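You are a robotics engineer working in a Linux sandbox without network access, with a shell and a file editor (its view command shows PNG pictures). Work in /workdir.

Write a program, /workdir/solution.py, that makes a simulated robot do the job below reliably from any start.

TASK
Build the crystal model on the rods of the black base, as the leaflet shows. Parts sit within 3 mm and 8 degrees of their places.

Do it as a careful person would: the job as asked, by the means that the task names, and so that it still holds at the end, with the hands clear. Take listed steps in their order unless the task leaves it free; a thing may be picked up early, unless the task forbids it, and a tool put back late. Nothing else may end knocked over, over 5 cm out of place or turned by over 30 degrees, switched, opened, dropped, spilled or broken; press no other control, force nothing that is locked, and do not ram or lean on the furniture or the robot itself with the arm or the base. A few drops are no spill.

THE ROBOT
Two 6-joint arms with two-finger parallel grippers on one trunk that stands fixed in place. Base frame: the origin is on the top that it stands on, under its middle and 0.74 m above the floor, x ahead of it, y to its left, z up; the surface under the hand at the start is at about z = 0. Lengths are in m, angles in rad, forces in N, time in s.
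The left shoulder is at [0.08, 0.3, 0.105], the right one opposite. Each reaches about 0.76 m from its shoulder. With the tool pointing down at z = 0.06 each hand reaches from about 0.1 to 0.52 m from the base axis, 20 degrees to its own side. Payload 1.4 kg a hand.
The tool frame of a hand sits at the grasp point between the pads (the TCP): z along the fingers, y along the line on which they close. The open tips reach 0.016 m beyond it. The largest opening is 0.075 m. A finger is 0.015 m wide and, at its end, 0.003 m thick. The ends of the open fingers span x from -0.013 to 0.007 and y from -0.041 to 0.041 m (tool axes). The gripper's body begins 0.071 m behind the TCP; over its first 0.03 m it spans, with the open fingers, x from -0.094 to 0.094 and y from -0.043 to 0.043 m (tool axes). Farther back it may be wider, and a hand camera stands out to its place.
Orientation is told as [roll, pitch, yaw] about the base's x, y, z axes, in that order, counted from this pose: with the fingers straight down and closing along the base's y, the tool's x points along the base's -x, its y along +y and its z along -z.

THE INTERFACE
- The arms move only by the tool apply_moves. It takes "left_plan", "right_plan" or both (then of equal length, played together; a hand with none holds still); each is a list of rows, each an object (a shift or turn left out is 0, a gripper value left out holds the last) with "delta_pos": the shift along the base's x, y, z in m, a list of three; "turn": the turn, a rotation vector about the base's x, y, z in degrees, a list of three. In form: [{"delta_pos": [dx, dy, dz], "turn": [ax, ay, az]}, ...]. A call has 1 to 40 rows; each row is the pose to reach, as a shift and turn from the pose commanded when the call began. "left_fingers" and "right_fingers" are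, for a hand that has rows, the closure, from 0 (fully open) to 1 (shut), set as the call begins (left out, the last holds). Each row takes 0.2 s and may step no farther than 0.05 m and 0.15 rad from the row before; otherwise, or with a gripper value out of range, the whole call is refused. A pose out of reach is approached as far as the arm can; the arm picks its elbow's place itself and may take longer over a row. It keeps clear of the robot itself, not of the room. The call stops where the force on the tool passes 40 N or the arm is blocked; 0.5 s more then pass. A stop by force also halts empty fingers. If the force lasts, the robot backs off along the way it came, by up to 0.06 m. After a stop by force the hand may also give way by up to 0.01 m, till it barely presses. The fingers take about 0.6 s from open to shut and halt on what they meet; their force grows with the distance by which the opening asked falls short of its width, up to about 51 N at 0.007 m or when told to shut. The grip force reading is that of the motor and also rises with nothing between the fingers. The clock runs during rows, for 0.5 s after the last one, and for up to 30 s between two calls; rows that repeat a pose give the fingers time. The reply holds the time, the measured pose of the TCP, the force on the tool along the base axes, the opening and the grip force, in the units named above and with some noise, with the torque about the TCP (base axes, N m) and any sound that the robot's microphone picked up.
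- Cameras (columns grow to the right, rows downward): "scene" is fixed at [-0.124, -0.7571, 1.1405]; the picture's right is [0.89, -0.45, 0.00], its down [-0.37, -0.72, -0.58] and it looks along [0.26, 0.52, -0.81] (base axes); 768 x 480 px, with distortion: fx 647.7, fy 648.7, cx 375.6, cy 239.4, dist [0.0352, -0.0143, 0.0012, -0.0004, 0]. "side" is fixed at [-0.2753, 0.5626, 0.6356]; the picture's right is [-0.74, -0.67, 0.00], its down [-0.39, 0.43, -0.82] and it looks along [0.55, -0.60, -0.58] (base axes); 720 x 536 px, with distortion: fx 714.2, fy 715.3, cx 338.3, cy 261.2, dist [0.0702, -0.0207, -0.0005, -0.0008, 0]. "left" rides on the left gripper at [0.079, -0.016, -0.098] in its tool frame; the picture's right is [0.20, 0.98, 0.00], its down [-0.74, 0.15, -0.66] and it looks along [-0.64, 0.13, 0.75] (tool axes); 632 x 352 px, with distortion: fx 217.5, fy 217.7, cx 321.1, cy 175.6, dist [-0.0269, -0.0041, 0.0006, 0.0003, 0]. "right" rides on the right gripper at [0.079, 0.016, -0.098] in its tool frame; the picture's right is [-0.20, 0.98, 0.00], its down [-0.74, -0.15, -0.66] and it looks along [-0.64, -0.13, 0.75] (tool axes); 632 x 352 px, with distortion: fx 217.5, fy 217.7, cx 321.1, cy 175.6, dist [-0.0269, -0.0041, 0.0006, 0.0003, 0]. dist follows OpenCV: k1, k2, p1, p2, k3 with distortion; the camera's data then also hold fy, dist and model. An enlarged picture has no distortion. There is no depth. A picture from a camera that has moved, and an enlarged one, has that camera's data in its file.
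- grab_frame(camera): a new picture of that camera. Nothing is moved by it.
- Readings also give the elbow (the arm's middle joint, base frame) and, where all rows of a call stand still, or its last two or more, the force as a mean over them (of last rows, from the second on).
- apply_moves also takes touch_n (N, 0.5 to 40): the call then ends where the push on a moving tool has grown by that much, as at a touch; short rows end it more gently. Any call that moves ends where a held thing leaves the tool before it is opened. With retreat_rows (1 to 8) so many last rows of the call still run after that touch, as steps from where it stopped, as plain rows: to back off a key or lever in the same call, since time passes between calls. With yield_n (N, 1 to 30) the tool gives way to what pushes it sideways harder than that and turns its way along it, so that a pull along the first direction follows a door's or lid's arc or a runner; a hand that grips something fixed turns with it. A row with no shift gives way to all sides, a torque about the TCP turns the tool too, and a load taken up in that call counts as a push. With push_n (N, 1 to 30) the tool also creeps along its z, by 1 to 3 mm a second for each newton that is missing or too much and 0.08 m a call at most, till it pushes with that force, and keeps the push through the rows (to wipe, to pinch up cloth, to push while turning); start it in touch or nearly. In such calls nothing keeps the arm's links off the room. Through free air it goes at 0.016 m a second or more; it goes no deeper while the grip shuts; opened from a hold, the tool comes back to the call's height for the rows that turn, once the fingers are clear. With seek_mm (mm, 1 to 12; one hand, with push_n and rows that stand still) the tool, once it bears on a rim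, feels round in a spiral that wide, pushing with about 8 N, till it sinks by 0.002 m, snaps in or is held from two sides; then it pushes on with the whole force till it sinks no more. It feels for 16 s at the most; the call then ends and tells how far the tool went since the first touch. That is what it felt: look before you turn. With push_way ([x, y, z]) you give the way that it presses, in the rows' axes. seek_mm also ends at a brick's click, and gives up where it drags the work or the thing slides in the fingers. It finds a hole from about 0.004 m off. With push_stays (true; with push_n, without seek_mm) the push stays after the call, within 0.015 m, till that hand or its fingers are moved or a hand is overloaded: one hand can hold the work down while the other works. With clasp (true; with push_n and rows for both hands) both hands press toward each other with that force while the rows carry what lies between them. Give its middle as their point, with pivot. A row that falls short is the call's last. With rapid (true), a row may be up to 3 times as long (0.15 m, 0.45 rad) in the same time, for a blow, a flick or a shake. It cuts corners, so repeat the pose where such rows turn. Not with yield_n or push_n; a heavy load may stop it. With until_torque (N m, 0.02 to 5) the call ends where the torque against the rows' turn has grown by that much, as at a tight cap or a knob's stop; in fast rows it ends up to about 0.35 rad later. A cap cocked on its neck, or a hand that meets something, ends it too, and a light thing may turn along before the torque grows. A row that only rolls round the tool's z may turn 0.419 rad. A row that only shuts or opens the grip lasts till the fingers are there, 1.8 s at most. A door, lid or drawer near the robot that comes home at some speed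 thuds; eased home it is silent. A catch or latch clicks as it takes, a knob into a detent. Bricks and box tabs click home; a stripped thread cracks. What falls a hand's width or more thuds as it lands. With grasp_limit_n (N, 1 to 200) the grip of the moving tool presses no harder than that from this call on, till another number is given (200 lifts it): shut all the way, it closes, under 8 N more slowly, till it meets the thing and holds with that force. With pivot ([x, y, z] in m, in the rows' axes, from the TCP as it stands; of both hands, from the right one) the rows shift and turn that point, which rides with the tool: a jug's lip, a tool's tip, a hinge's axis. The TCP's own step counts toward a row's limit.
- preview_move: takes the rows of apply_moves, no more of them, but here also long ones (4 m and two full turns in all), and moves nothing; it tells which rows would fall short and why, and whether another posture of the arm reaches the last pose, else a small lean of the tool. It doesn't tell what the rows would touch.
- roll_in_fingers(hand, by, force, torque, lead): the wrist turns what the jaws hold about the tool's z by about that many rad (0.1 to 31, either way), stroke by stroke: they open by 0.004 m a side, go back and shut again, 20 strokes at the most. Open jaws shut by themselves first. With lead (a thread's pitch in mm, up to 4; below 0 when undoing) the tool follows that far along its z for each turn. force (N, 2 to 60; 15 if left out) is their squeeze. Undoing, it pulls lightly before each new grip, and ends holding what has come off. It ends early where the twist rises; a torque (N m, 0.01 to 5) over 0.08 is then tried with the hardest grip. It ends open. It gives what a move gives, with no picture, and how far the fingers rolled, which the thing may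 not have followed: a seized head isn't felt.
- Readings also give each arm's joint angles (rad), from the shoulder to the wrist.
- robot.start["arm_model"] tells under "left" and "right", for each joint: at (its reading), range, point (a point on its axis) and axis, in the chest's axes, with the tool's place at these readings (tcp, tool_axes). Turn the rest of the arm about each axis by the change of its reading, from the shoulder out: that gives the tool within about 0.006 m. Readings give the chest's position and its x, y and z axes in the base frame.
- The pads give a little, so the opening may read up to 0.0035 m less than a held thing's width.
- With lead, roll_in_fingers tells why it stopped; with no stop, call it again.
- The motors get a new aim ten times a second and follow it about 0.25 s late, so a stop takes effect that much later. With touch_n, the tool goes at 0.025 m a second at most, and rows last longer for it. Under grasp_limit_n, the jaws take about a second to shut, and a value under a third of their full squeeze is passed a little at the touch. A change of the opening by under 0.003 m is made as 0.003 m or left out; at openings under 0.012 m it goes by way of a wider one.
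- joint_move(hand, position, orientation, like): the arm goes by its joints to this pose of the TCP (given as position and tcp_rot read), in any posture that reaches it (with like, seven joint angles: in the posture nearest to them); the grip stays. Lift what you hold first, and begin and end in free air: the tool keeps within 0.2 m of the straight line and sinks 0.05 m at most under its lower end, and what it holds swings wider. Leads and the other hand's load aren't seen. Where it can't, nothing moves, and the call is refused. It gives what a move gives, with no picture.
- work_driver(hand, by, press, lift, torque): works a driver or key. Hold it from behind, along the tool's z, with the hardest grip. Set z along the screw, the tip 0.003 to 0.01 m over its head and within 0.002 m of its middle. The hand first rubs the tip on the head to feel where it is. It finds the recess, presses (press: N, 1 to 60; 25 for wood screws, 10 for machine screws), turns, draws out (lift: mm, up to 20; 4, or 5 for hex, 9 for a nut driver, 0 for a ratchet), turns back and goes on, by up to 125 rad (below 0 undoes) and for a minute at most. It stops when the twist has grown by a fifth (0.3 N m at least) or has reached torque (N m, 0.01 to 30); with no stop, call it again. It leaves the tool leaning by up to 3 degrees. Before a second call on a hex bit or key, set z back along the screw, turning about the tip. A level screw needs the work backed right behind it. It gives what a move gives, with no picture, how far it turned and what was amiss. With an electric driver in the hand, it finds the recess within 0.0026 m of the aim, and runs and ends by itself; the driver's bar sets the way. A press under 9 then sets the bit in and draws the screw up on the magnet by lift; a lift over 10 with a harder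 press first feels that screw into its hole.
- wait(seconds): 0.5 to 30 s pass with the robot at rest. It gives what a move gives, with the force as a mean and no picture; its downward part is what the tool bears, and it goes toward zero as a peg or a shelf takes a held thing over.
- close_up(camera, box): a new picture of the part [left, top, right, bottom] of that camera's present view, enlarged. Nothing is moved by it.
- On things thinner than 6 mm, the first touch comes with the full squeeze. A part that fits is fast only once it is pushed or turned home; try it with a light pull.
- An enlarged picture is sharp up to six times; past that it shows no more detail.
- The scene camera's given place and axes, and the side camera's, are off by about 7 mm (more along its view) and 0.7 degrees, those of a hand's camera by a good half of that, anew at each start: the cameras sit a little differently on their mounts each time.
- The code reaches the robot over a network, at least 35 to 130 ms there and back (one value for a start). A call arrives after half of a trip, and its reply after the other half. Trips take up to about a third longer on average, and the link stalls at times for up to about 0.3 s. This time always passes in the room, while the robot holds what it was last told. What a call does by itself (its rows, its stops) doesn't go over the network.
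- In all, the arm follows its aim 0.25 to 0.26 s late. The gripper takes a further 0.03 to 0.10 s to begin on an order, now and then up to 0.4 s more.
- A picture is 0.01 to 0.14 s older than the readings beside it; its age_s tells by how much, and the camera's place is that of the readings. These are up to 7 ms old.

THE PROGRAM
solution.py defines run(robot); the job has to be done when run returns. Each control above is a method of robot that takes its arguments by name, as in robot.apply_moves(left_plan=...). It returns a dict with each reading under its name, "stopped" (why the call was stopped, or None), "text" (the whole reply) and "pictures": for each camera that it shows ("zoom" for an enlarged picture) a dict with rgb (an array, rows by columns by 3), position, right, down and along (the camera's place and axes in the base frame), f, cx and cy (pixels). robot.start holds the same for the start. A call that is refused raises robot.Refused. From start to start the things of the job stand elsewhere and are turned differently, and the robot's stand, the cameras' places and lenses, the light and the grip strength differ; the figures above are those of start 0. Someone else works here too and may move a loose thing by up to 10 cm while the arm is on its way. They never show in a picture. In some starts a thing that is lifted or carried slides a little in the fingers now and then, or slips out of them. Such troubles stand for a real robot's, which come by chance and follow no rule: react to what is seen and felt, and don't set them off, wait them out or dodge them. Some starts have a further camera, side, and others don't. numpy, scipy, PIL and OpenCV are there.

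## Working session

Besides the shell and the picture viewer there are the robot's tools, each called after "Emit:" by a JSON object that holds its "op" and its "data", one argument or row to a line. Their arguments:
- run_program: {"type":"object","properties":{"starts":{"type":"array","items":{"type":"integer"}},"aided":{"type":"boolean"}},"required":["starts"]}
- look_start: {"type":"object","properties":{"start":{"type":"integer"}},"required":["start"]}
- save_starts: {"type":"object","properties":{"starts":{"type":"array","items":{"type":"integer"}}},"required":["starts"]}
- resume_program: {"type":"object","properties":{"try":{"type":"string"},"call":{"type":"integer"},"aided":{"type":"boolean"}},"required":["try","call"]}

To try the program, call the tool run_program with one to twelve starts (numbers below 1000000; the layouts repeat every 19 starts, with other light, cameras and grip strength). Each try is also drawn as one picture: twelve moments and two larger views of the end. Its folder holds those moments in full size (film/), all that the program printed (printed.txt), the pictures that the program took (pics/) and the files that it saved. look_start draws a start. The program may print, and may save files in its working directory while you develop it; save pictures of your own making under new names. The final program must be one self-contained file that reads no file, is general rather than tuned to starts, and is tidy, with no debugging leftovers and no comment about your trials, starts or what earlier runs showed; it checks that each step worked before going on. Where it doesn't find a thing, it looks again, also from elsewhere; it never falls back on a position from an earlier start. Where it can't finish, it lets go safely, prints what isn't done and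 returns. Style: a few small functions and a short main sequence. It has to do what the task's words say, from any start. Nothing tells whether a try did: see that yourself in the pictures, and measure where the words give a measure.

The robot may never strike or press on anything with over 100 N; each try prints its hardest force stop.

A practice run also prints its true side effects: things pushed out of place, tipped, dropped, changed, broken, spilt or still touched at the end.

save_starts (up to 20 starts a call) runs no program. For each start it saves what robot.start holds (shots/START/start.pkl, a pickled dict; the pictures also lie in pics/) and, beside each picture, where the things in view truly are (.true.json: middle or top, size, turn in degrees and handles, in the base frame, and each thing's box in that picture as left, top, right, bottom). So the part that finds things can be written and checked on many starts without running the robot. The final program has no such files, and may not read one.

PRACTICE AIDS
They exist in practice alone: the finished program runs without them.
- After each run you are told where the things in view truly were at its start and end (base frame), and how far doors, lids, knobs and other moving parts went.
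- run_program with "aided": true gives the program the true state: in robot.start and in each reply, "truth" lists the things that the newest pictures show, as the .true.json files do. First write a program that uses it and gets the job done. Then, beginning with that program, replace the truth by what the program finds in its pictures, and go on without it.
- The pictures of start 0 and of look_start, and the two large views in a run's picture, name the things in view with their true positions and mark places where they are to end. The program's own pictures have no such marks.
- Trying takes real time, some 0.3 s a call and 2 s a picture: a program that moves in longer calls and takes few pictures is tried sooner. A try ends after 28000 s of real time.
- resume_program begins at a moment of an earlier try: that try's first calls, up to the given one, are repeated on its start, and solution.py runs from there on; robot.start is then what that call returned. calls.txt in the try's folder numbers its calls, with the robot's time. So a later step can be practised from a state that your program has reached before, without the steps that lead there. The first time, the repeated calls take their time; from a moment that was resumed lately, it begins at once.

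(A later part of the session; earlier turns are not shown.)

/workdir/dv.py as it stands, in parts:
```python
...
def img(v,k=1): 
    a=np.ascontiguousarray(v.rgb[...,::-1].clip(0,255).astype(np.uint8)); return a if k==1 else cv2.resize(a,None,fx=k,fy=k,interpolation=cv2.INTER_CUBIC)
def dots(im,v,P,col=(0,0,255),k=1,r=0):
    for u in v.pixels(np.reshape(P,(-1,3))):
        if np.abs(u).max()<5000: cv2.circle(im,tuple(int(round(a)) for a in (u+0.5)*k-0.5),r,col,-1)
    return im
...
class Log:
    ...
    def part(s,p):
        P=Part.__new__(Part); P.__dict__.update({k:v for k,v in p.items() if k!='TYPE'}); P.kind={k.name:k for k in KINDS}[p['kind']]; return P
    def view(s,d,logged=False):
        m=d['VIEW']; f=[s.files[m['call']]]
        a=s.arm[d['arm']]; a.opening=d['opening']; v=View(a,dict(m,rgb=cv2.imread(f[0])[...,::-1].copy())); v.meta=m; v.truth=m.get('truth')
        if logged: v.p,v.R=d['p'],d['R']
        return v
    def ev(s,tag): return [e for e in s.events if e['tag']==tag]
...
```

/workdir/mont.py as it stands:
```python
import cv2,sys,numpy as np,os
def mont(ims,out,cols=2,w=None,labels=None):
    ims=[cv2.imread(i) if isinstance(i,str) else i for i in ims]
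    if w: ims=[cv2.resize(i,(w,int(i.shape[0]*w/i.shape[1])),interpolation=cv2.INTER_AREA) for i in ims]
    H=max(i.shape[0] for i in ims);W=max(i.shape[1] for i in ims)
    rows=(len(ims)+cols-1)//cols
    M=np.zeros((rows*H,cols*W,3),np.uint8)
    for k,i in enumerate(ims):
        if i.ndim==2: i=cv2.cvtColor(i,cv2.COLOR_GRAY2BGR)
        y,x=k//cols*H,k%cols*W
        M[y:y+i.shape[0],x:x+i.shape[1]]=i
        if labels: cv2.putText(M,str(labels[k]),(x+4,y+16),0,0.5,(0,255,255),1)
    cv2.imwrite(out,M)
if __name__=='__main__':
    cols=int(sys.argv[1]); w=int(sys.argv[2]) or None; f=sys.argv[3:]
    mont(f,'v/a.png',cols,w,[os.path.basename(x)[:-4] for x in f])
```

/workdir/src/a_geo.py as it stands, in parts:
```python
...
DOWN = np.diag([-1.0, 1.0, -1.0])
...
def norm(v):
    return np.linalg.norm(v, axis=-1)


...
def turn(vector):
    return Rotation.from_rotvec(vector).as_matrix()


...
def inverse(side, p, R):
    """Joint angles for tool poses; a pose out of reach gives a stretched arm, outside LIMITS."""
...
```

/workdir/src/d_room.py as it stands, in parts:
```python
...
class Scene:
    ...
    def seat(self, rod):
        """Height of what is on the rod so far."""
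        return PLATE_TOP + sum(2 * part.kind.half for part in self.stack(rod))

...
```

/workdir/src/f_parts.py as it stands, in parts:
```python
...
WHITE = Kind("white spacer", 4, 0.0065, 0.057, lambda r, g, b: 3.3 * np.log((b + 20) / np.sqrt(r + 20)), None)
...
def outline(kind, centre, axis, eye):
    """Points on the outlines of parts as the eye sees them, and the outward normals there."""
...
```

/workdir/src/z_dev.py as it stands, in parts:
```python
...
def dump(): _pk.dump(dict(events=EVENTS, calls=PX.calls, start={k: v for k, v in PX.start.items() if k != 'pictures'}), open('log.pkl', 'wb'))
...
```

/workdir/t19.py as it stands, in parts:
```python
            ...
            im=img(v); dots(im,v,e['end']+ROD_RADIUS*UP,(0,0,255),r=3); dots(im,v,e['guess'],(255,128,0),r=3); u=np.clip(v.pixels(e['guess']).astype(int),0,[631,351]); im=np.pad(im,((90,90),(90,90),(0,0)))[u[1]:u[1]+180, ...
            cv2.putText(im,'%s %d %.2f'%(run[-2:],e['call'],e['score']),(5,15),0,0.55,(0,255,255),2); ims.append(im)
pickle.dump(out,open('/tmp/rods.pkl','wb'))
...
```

```bash
cd /workdir && f(){ grep -v "sight base\|   rod\|   held" runs/012_start$1/out.txt | grep -B$3 -A$4 -m1 "$2" | cut -c1-200; echo; }; f 62 "fell off" 34 10;  f 60 STOPPED 5 12; grep -h "seated" runs/012*/out.txt | awk '{print $NF}' | sort -n | tr '\n' ' '
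```

```text
[455 648s cpu56 real961]    sink [ 0.58   -1.5611 25.0333] short 8.3 [-0.1, -0.3, 1.7]
[456 649s cpu56 real962]    sink [ 0.5946 -1.0616 23.1277] short 9.4 [-0.5, 0.6, 0.7]
[457 650s cpu56 real963]    sink [ 0.0309  0.0478 20.1168] short 9.4 [0.3, -1.3, 1.1]
[458 650s cpu56 real964]    sink [-0.6326  0.9519 14.9224] short 7.2 [0.9, -0.9, 1.4]
[459 651s cpu56 real966]    sink [0.6711 0.2985 8.2276] short 3.5 [1.1, -1.7, 1.1]
[460 652s cpu56 real967]    sink [0.4132 1.0836 1.151 ] short 0 [3.9, -4.7, 1.8]
[461 653s cpu56 real969]    sink [-0.0924  0.4814 -0.3363] short 1.5 [2.8, -3.1, 1.8]
[462 656s cpu56 real974]    lower [ 0.2758 -0.8173 10.6925] 0.0352 8.4 [-1.1, 0.9, 2.8]
[463 656s cpu56 real976]    lower [ 0.334   0.0594 -1.2289] 0.0352 8.3 [0.0, -0.4, 0.9]
[467 661s cpu56 real983] seated? left 0.44
[468 661s cpu56 real984] seated? right 0.51
[472 667s cpu58 real991] pick white spacer left at [0.4165 0.1782 0.0409] [0.0003 0.     1.    ] seen [3.2756 2.528  0.1904] False lean 30.0
[479 674s cpu58 real1000] gripped 0.0121 [-0.7022 -0.6407 -2.4983]
[484 680s cpu58 real1009] approach white spacer 4 cost 0.01 heading -50.0 lean 30.0 depth 0.088 of 0.088
[487 692s cpu58 real1029] watcher 166 cost [1.39 1.4 ] elev 17.0 dist 0.224
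[493 696s cpu58 real1039] gauge change [0.5467 0.8975 1.7518] tilt 1.8 held [ 3.1023 -0.9089 18.6022] 30.9
[494 697s cpu58 real1040]    sink [-0.7341 -0.7328 20.7714] short 0 [3.0, -1.0, 1.3]
[495 698s cpu58 real1042]    sink [ 0.2943 -0.0636 19.0444] short 1.3 [6.1, -3.3, 3.6]
[496 699s cpu59 real1043]    sink [-0.6652  0.3452 14.9499] short 0.2 [-2.2, 1.1, -1.3]
[497 700s cpu59 real1044]    sink [-0.4953 -1.1697 15.3497] short 3.6 [4.4, -2.1, 2.3]
[498 701s cpu59 real1046]    sink [ 0.7333  0.209  14.4483] short 5.7 [0.7, -1.0, 1.5]
[499 702s cpu59 real1048]    sink [ 1.0386  0.1997 11.7531] short 6.0 [-2.0, 0.9, -0.2]
[500 703s cpu59 real1050]    sink [ 0.0366 -0.281   9.9817] short 7.2 [6.0, -2.3, 3.0]
[501 703s cpu59 real1052]    sink [-0.4609 -1.3926  4.3491] short 4.6 [5.0, -2.0, 1.2]
[502 704s cpu59 real1053]    sink [ 0.5917  0.0813 -1.3375] short 1.9 [-2.9, 0.4, -3.8]
[503 707s cpu59 real1060]    lower [-0.2245 -1.5626 12.9199] 0.0125 8.0 [0.9, -0.1, 1.4]
[504 708s cpu59 real1063]    lower [0.1526 0.1729 0.8328] 0.0125 7.9 [0.8, -0.5, 2.9]
[508 712s cpu59 real1068] seated? left 0.21
[509 712s cpu59 real1069] seated? right 0.11
[512 719s cpu59 real1077] seated? left 0.14
[514 722s cpu59 real1081] seated? left 0.12
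[516 724s cpu60 real1086] seated? left 0.21
[518 727s cpu60 real1090] seated? left 0.17
[561 793s cpu64 real1181] inspect white spacer 0.21 [0.316  0.028  0.0285] (array([0.3256, 0.0116, 0.015 ]), array([0.1092, 0.994 , 0.0028]))
[561 793s cpu64 real1181] TROUBLE the white spacer fell off
[569 802s cpu65 real1192] pick white spacer left at [0.4188 0.2376 0.0413] [-0.0014  0.0019  1.    ] seen [ 2.1201  2.801  -0.5542] False lean 30.0
[574 810s cpu65 real1201] gripped 0.0116 [ 0.3817  0.4649 -1.5776]
[579 815s cpu65 real1211] approach white spacer 4 cost 0.01 heading -50.0 lean 30.0 depth 0.088 of 0.088
[581 821s cpu65 real1222] watcher 157 cost [1.41 1.44] elev 21.0 dist 0.242
[586 823s cpu66 real1229] gauge change [-0.2062  0.9472  2.2274] tilt 0.6 held [ 4.3241 -0.883  18.3357] 30.4
[587 824s cpu66 real1231]    sink [-0.528  -1.2278 21.7437] short 1.5 [4.1, -2.0, 2.5]
[588 825s cpu66 real1232]    sink [-1.4126 -1.3172 19.0134] short 1.8 [6.9, -3.5, 3.3]
[589 826s cpu66 real1233]    sink [-0.5683  0.3692 15.7175] short 1.5 [4.3, -1.9, 2.4]
[590 826s cpu66 real1234]    sink [ 0.6234 -0.5713 12.2196] short 1.0 [3.0, -2.4, 2.6]
[591 827s cpu66 real1236]    sink [ 0.1541 -0.0673  8.8284] short 0.6 [6.6, -3.7, 3.7]

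[285 409s cpu37 real633]    lower [-0.4989  1.2497 -0.9281] 0.0351 7.9 [1.6, 0.5, 1.2]
[289 414s cpu37 real639] seated? left 0.32
[290 414s cpu38 real640] seated? right 0.6
[294 422s cpu39 real649] pick green ball left at [0.3117 0.37   0.0154] [-0.0075 -0.0217  0.9997] seen [-0.1086 -2.6263  1.7709] True lean 30.0
[298 428s cpu39 real655] gripped 0.0336 [-0.1177 -0.8197 -1.2461]
[300 431s cpu39 real660] STOPPED stopped in row 6 (left hand): the held thing left the tool; the commanded pose is now the measured one
[300 431s cpu39 real660] TROUBLE the left arm stopped: stopped in row 6 (left hand): the held thing left the tool; the commanded pose is now the measured one
[315 451s cpu40 real689] inspect green ball 0.85 [0.336 0.274 0.022] (array([0.3375, 0.2723, 0.0172]), array([-0.9914,  0.0293,  0.1276]))
[319 456s cpu41 real696] pick green ball left at [0.2821 0.124  0.0165] [-0.0147  0.0136  0.9998] seen [-2.7155  3.412   1.5488] True lean 40.0
[325 464s cpu41 real704] gripped 0.0349 [-0.434   0.6152 -1.7062]
[327 467s cpu41 real709] approach green ball 1 cost 0.36 heading -50.0 lean 39.0 depth 0.091 of 0.121
[329 473s cpu42 real718] watcher 147 cost [1.32 1.39] elev 20.0 dist 0.302
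[333 474s cpu42 real725] gauge change [-2.4384  0.0038  1.0749] tilt 0.0 held [-3.922  -0.2357  6.0172] 38.7
[337 476s cpu43 real730] gauge change [ 0.2168 -0.7122  0.1231] tilt 0.0 held [-3.9298  0.0067  5.9672] 38.7
[338 478s cpu43 real732]    sink [-1.0997  0.5013 23.2388] short 0.5 [3.8, -1.1, 2.5]
[339 478s cpu43 real733]    sink [-1.6819  0.307  19.3097] short 0 [2.4, -1.4, 1.9]
[340 479s cpu43 real734]    sink [ 0.1346 -0.6296 18.3462] short 2.0 [1.2, -1.0, 0.8]
[341 480s cpu43 real736]    sink [ 0.1119  0.1888 16.7724] short 3.5 [-0.4, 0.3, 0.2]

0.0 0.0 0.0 0.0 0.0 0.0 0.0 0.0 0.0 0.0 0.01 0.05 0.06 0.11 0.11 0.12 0.12 0.13 0.14 0.14 0.14 0.14 0.15 0.15 0.15 0.15 0.16 0.16 0.16 0.17 0.17 0.17 0.17 0.17 0.17 0.17 0.18 0.18 0.18 0.18 0.19 0.19 0.19 0.19 0.2 0.2 0.21 0.21 0.21 0.21 0.22 0.23 0.23 0.23 0.25 0.25 0.25 0.26 0.26 0.26 0.26 0.27 0.27 0.27 0.28 0.29 0.3 0.3 0.31 0.31 0.32 0.32 0.32 0.32 0.32 0.32 0.33 0.33 0.33 0.34 0.34 0.34 0.34 0.34 0.35 0.35 0.35 0.36 0.36 0.36 0.36 0.37 0.37 0.37 0.38 0.38 0.38 0.39 0.39 0.4 0.41 0.41 0.41 0.42 0.43 0.43 0.44 0.44 0.44 0.44 0.45 0.45 0.45 0.47 0.47 0.47 0.48 0.48 0.5 0.5 0.51 0.51 0.51 0.52 0.53 0.54 0.56 0.56 0.57 0.57 0.57 0.58 0.59 0.6 0.64 0.66 0.68 0.68 0.68 0.69 0.69 0.69 0.69 0.69 0.69 0.71 0.71 0.72 0.72 0.72 0.72 0.72 0.72 0.72 0.72 0.72 0.72 0.73 0.73 0.73 0.73 0.73 0.73 0.74 0.74 0.74 0.74 0.74 0.74 0.74 0.74 0.74 0.75 0.75 0.75 0.75 0.75 0.75 0.75 0.75 0.75 0.76 0.76 0.76 0.76 0.76 0.76 0.76 0.76 0.77 0.77 0.77 0.77 0.77 0.77 0.77 0.77 0.78 0.78 0.79 
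```

```bash
cd /workdir && cat > t11.py <<'EOF'
from dv import *
L=Log(sys.argv[1]); a,b=int(sys.argv[2]),int(sys.argv[3])
cmd={}
for n,s in ('left',1),('right',-1):
    R=Rotation.from_euler('xyz',L.start[n+'_tcp_rot']).as_matrix()@DOWN
    cmd[n]=(np.array(L.start[n+'_position']),R)
f=lambda v:' '.join('%5.0f'%x for x in v)
for k,name,kw,r in L.calls:
    if name!='apply_moves': continue
    for n,s in ('left',1),('right',-1):
        if n+'_plan' in kw:
            row=kw[n+'_plan'][-1]; p,R=cmd[n]; cmd[n]=(p+row['delta_pos'],turn(np.radians(row['turn']))@R); m=np.array(r[n+'_position']),Rotation.from_euler('xyz',r[n+'_tcp_rot']).as_matrix()@DOWN
            qc=inverse(s,*cmd[n]); q=inverse(s,*m)
            if a<=k<=b: print(k,n[0],len(kw[n+'_plan']),'p',f(m[0]*1000),'| q',f(q*100),'| lag',f((q-qc)*100),'| dp',f((m[0]-cmd[n][0])*1000),'| F',f(r[n+'_ft_force']),'' if 'short' not in r['text'] and 'clear' not in r['text'] else [l for l in r['text'].split('\n') if 'short' in l or 'clear' in l][0][:200])
            if r['stopped']: cmd[n]=m
EOF
python3 t11.py 012_start61 472 485; python3 t11.py 012_start57 745 762; python3 t11.py 012_start63 296 313;  python3 t11.py 012_start64 762 769; python3 t11.py 012_start59 170 179
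```

```text
472 l 1 p   248    22   129 | q  -100     9   171    99     5     3 | lag     1    -0     0    -0    -1    -0 | dp     1     1     0 | F    -1     4    -2 
473 l 10 p   257   237   115 | q   -33   -65   236    84     5    10 | lag    -1     1    -1     1     1    -0 | dp     0    -2     1 | F     0    -1     2 
474 l 6 p   257   242    79 | q   -30   -66   251    71     4    10 | lag    -1    -1   -11    12     0    -0 | dp     0    -0    28 | F     1    -1     1 left hand out of reach, approached as far as the arm can: row 4 (row 4: the arm would meet the robot's body; short by 0.003 m and 0.0 rad)
476 l 5 p   257   242    79 | q   -30   -66   251    71     4    10 | lag    -1    -6   -29    35     1     1 | dp     6    -2    77 | F     1    -1     1 left hand out of reach, approached as far as the arm can: row 1 (row 1: the arm would meet the robot's body; short by 0.01 m and 0.0 rad)
477 l 5 p   257   242    79 | q   -30   -66   251    71     4    10 | lag    -0   -11   -47    57     1     1 | dp    23    -6   121 | F     0    -1     1 left hand out of reach, approached as far as the arm can: row 1 (row 1: the arm would meet the robot's body; short by 0.01 m and 0.0 rad)
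478 l 5 p   257   242    79 | q   -30   -66   251    71     4    10 | lag    -1   -15   -65    80     2     2 | dp    50   -14   158 | F     0    -2     2 left hand out of reach, approached as far as the arm can: row 1 (row 1: the arm would meet the robot's body; short by 0.01 m and 0.0 rad)
479 l 6 p   257   242    79 | q   -30   -66   251    71     4    10 | lag    -0    17   -86    68     2     3 | dp    95   -27   190 | F     1    -2     2 left hand out of reach, approached as far as the arm can: row 1 (row 1: the arm would meet the robot's body; short by 0.01 m and 0.0 rad)
480 l 6 p   257   242    79 | q   -30   -66   251    71     4    10 | lag   271  -147   -82   117   -17  -274 | dp   147   -42   203 | F     0    -2     1 left hand out of reach, approached as far as the arm can: row 1 (row 1: the arm would meet the robot's body; short by 0.01 m and 0.0 rad)
481 l 6 p   257   242    79 | q   -30   -66   251    71     4    10 | lag  -316   -91   -58    33     5   319 | dp   201   -58   196 | F     0    -1     0 left hand out of reach, approached as far as the arm can: row 1 (row 1: the arm would meet the robot's body; short by 0.009 m and 0.0 rad)
482 l 6 p   257   242    79 | q   -30   -66   251    71     4    10 | lag  -315   -77   -35    -3     4   320 | dp   252   -72   169 | F     0    -1     0 left hand out of reach, approached as far as the arm can: row 1 (row 1: the arm would meet the robot's body; short by 0.01 m and 0.0 rad)
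483 l 14 p   359   218    41 | q   -30   -11   232    39     8    10 | lag     1    56   -20   -32     3    -1 | dp   103   -24   -39 | F     1    -0    -0 
484 l 9 p   358   220   130 | q   -29   -17   201    79     8    10 | lag     0     1     2    -1     0     0 | dp    -2     2    -7 | F    -1     1    -2 
485 l 8 p   194   219   149 | q   -77   -47   208   136    36    62 | lag    -0    -0     0    -1    -1     0 | dp    -1    -3    -0 | F     3     0     2 
745 l 18 p   260   474   224 | q    72   -19   161   129     1     3 | lag     0    -1     2    -1     0    -0 | dp    -2    -0    -3 | F     0    -2    -3 
746 r 11 p   170  -310   112 | q    -4   -23   215   146    -2     5 | lag     0     1    -1    -1     1     1 | dp     5     1     1 | F     0     0     1 
747 r 5 p   160  -312    67 | q    -7    -1   225   135    -2     6 | lag     1    -1    -1     1    -0    -1 | dp     0     0     3 | F     0     1     2 
749 r 3 p   164  -312    46 | q    -7     4   229   126    -2     6 | lag     1    -3    -2     4    -1    -2 | dp    -0    -1    10 | F     1     0     2 right hand out of reach, approached as far as the arm can: row 3 (row 3: the arm would meet the robot's body; short by 0.007 m and 0.0 rad)
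750 r 1 p   164  -312    45 | q    -7     4   230   126    -2     6 | lag     1    -5    -3     7    -2    -2 | dp    -2    -2    16 | F     1     0     1 right hand out of reach, approached as far as the arm can: row 1 (row 1: the arm would meet the robot's body; short by 0.006 m and 0.017 rad)
751 r 1 p   164  -312    45 | q    -7     4   230   126    -2     6 | lag     1    -7    -4    10    -3    -3 | dp    -3    -3    23 | F     1    -0     1 right hand out of reach, approached as far as the arm can: row 1 (row 1: the arm would meet the robot's body; short by 0.007 m and 0.017 rad)
752 r 2 p   164  -313    45 | q    -7     4   229   126    -2     7 | lag     1   -12    -7    18    -4    -3 | dp    -2    -4    41 | F     1    -0     1 right hand out of reach, approached as far as the arm can: row 1 (row 1: the arm would meet the robot's body; short by 0.008 m and 0.0 rad)
753 r 2 p   164  -313    45 | q    -7     4   229   126    -1     7 | lag     1   -16   -11    26    -5    -4 | dp    -0    -5    58 | F     1     0     1 right hand out of reach, approached as far as the arm can: row 1 (row 1: the arm would meet the robot's body; short by 0.009 m and 0.0 rad)
754 r 2 p   164  -313    45 | q    -7     4   229   126    -1     7 | lag     1   -21   -14    35    -5    -4 | dp     2    -7    75 | F     1    -0     1 right hand out of reach, approached as far as the arm can: row 1 (row 1: the arm would meet the robot's body; short by 0.008 m and 0.0 rad)
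755 r 2 p   164  -313    45 | q    -7     4   230   126    -1     7 | lag     0   -26   -18    43    -6    -5 | dp     6    -8    91 | F     0    -0     2 right hand out of reach, approached as far as the arm can: row 1 (row 1: the arm would meet the robot's body; short by 0.009 m and 0.0 rad)
756 l 3 p   259   474   224 | q    72   -19   161   129     1     3 | lag    -0    -0    -0     0     0    -0 | dp    -0    -0     0 | F     1     1     2 
757 l 1 p   258   474   223 | q    72   -19   161   129     1     3 | lag     0    -0     0     0     0    -0 | dp    -1    -0    -0 | F     1    -1    -1 
758 r 5 p   169  -317   105 | q    -7    -2   211   152    -4     5 | lag    -0    -6   -19    26    -3    -2 | dp     6    -5    61 | F    -1     0    -2 right hand out of reach, approached as far as the arm can: row 3 (row 3: joint 4 at its end (1 is at the shoulder); short by 0.026 m and 0.017 rad)
759 r 2 p   176  -318   118 | q    -7   -11   208   152    -5     4 | lag    -0    -3   -22    26    -3    -2 | dp     7    -5    61 | F     1    -1    -1 
760 r 10 p   178  -320   121 | q    -8   -13   207   152    -4     9 | lag    31    42    -4     3   -27  -113 | dp    -3    32   -26 | F    -1     1    -2 right hand out of reach, approached as far as the arm can: row 1 (row 1: joint 4 at its end (1 is at the shoulder); short by 0.007 m and 0.052 rad)
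761 l 3 p   258   473   223 | q    72   -19   161   129     1     3 | lag    -0     0    -0    -0     0    -0 | dp     0     0     0 | F     1     2     3 
762 l 1 p   258   473   223 | q    72   -19   161   129     1     3 | lag    -0    -0     0    -0     0    -0 | dp     0     0     0 | F     0     1     2 
296 l 1 p   233   334   133 | q    15   -39   209   124    13    30 | lag     1    -0    -0     0    -1     1 | dp     0     0     0 | F     0     0     2 
297 l 12 p   176   397   108 | q   131   -57   237   140   -79  -172 | lag     0     1    -1    -1     1    -0 | dp    -1     4     1 | F     2    -0     2 
298 l 5 p   176   392    61 | q   131   -57   256   121   -80  -171 | lag     0    -1    -1     1     1    -0 | dp    -2     2     2 | F    -0     1     2 
300 l 3 p   176   392    55 | q   131   -56   258   118   -80  -171 | lag    -1    -4    -8    11     1     0 | dp    -1     1    22 | F    -0    -0     1 left hand out of reach, approached as far as the arm can: row 2 (row 2: the arm would meet the robot's body; short by 0.012 m and 0.0 rad)
301 l 2 p   176   391    55 | q   131   -57   258   118   -80  -170 | lag    -2    -8   -14    20     1     1 | dp     0     2    41 | F    -2     1     2 left hand out of reach, approached as far as the arm can: row 1 (row 1: the arm would meet the robot's body; short by 0.009 m and 0.0 rad)
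302 l 2 p   176   391    55 | q   131   -57   258   118   -80  -170 | lag    -2   -12   -21    30     2     3 | dp     2     5    60 | F    -2     1     1 left hand out of reach, approached as far as the arm can: row 1 (row 1: the arm would meet the robot's body; short by 0.01 m and 0.0 rad)
303 l 3 p   176   391    55 | q   130   -57   258   118   -80  -170 | lag    -3   -18   -32    46     2     4 | dp     5    14    87 | F    -1    -0     1 left hand out of reach, approached as far as the arm can: row 1 (row 1: the arm would meet the robot's body; short by 0.01 m and 0.0 rad)
304 l 3 p   176   391    55 | q   130   -57   258   118   -80  -170 | lag    -4   -24   -42    62     2     5 | dp     8    29   111 | F    -2    -0     1 left hand out of reach, approached as far as the arm can: row 1 (row 1: the arm would meet the robot's body; short by 0.01 m and 0.0 rad)
305 l 3 p   176   391    55 | q   130   -57   258   118   -80  -170 | lag    -5   -31   -53    78     2     6 | dp    13    47   131 | F    -2    -1     1 left hand out of reach, approached as far as the arm can: row 1 (row 1: the arm would meet the robot's body; short by 0.01 m and 0.0 rad)
306 l 3 p   176   391    55 | q   130   -57   258   118   -80  -170 | lag    -7   -38   -63    95     2     7 | dp    18    68   145 | F    -1     1     1 left hand out of reach, approached as far as the arm can: row 1 (row 1: the arm would meet the robot's body; short by 0.009 m and 0.0 rad)
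307 l 8 p   198   458   173 | q   128   -28   195   152   -80  -169 | lag    -2    29   -64    34     0     2 | dp    22    69   120 | F    -0    -2    -2 left hand out of reach, approached as far as the arm can: row 6 (row 6: joint 4 at its end (1 is at the shoulder); short by 0.019 m and 0.0 rad)
308 l 1 p   199   458   173 | q   128   -28   195   153   -80  -169 | lag    -2    29   -64    34     0     2 | dp    22    69   120 | F     0    -2    -2 
309 r 3 p   288  -481   238 | q   -69   -17   157   121     1    -7 | lag     0     0    -0     0    -0     0 | dp     0    -1    -0 | F     1    -1     2 
310 r 1 p   288  -481   238 | q   -69   -17   157   121     1    -7 | lag     0     0    -0     0    -0     0 | dp     0    -1    -0 | F     2    -1     2 
311 l 9 p   196   462   179 | q   128   -28   192   152   -77  -163 | lag   -25    38   -18     4   -37   -54 | dp   104    37    13 | F    -0    -1    -1 left hand out of reach, approached as far as the arm can: row 1 (row 1: joint 4 at its end (1 is at the shoulder); short by 0.011 m and 0.052 rad)
312 l 10 p   197   464   179 | q   128   -27   191   153   -77  -164 | lag    -0     2    -2     0     0    -1 | dp     1     3     1 | F    -1    -2    -2 left hand out of reach, approached as far as the arm can: row 1 (row 1: joint 4 at its end (1 is at the shoulder); short by 0.009 m and 0.087 rad)
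313 l 1 p   197   464   179 | q   128   -27   191   153   -77  -164 | lag    -0     2    -2     0     0    -0 | dp     1     3     1 | F    -1    -2    -1 
762 l 5 p   145   350    21 | q    76   -38   257   103    -4    40 | lag     0    -1     0    -0     0    -0 | dp    -0     1     0 | F    -0    -1    -1 
763 l 3 p   143   347    53 | q    76   -43   247   120    -4    40 | lag    -0    -0     1    -1     0     0 | dp    -2    -1    -3 | F     1    -0    -1 
764 l 11 p   142   347   138 | q    80   -51   216   152    -7    35 | lag    -8     6    15   -11     6     8 | dp     2     1   -39 | F    -0    -0    -3 left hand out of reach, approached as far as the arm can: row 9 (row 9: joint 4 at its end (1 is at the shoulder); short by 0.013 m and 0.07 rad)
765 l 4 p   142   346   140 | q    81   -53   216   152    -8    34 | lag   -15     9    28   -20    11    16 | dp     7     8   -72 | F     0    -1    -2 left hand out of reach, approached as far as the arm can: row 2 (row 2: joint 4 at its end (1 is at the shoulder); short by 0.011 m and 0.052 rad)
766 l 14 p   490   313    62 | q    22    77   108   139   -24   128 | lag     6    23    -7     2   -10    -7 | dp     9    11   -66 | F    -1    -0    -1 
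767 l 4 p   493   310    36 | q    23    91    97   146   -29   126 | lag     1    14   -12     7    -5    -3 | dp     4    -3   -25 | F     3     1     1 
768 l 8 p   491   308   113 | q    24    65   110   137   -35   124 | lag    -0     1     2    -2    -0     1 | dp    -1    -2    -9 | F    -0    -0    -2 
769 l 8 p   275   435   121 | q    60    20   165   141    -1    21 | lag    -0     2    -1     1    -1     1 | dp     3    -2    -2 | F     2     1     0 
170 l 8 p   491    30   111 | q   -54    89    59   132   -18   -51 | lag    -1    -3     4    -2     1     1 | dp    -1    -1     4 | F    -3     2    -1 
171 l 5 p   491    32    48 | q   -54    88    86   111   -19   -52 | lag    -1     0     2    -1     1     1 | dp    -3    -1    -7 | F     5    -4     2 
173 l 2 p   493    32    34 | q   -53    86    96   102   -19   -52 | lag    -1     2    -1     1     0     1 | dp    -3    -2    -8 | F     8    -6     1 
174 l 1 p   493    34    24 | q   -53    85   102    96   -19   -53 | lag    -0     2    -1     1     0     1 | dp    -3    -1    -6 | F     2    -2     0 
175 l 1 p   493    34    22 | q   -53    84   104    94   -19   -53 | lag    -0     1     1    -0    -0     0 | dp    -3    -0    -8 | F     5    -3    -0 
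176 l 1 p   492    34    22 | q   -53    84   104    95   -19   -52 | lag    -0     1     2    -1    -0     0 | dp    -4     0    -9 | F    -1     0    -2 
177 l 1 p   495    31    28 | q   -53    84   102    95   -19   -52 | lag    -0     0     2    -1    -0     0 | dp    -2    -1    -4 | F    -2     0    -1 
178 l 3 p   495    31    28 | q   -53    84   102    95   -19   -52 | lag    -0    -1     1    -0     0     0 | dp    -1    -0     1 | F     0     0    -0 
179 l 8 p   496    31   115 | q   -53    93    50   136   -19   -52 | lag    -0    -2     2    -2     0     0 | dp     1    -1     4 | F    -8     5    -3 
```

```bash
cd /workdir && cat > t20.py <<'EOF'
from dv import *
ims=[]; out=[]
for run in sorted(glob.glob('runs/01[12]*')):
    L=Log(run); done=[e['call'] for e in L.ev('done')]
    for e in L.ev('seat'):
        P=L.part(e['part']); v=L.view(e['view'],True)
        true='012' in run or P.kind is not WHITE and run[-2:]!='30' or any(t['name']==P.kind.name and norm(np.array(t['centre'])-P.centre)<0.008 for t in v.truth or [])
        out.append(dict(run=run[-2:],call=e['call'],kind=P.kind.name,centre=P.centre,true=true,score=e['score'],v=dict(rgb=v.rgb.astype(np.uint8),f=v.f,centre=v.centre,p=v.p,R=v.R)))
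        if '012' in run and not P.kind.ball and e['score']<0.24:
            im=img(v); dots(im,v,outline(P.kind,P.centre[None],P.axis[None],v.p)[0],r=1); im=im[:,140:492].copy()
            cv2.putText(im,'%s %d %.2f'%(run[-2:],e['call'],e['score']),(5,25),0,0.8,(0,255,255),2); ims.append(im)
L=Log('012_start62'); e=[e for e in L.ev('loose') if e['call']<=561][-1]; v=L.view(e['view'],True); P=L.part(e['part']); im=img(v); dots(im,v,outline(P.kind,P.centre[None],P.axis[None],v.p)[0],r=1); print(e['score'])
pickle.dump(out,open('/tmp/seat.pkl','wb')); print(len(ims)); mont(ims[:35]+[im[:,140:492].copy()],'v/a.png',9,210)
EOF
python3 t20.py
```

```text
0.5076844830014513
31
```

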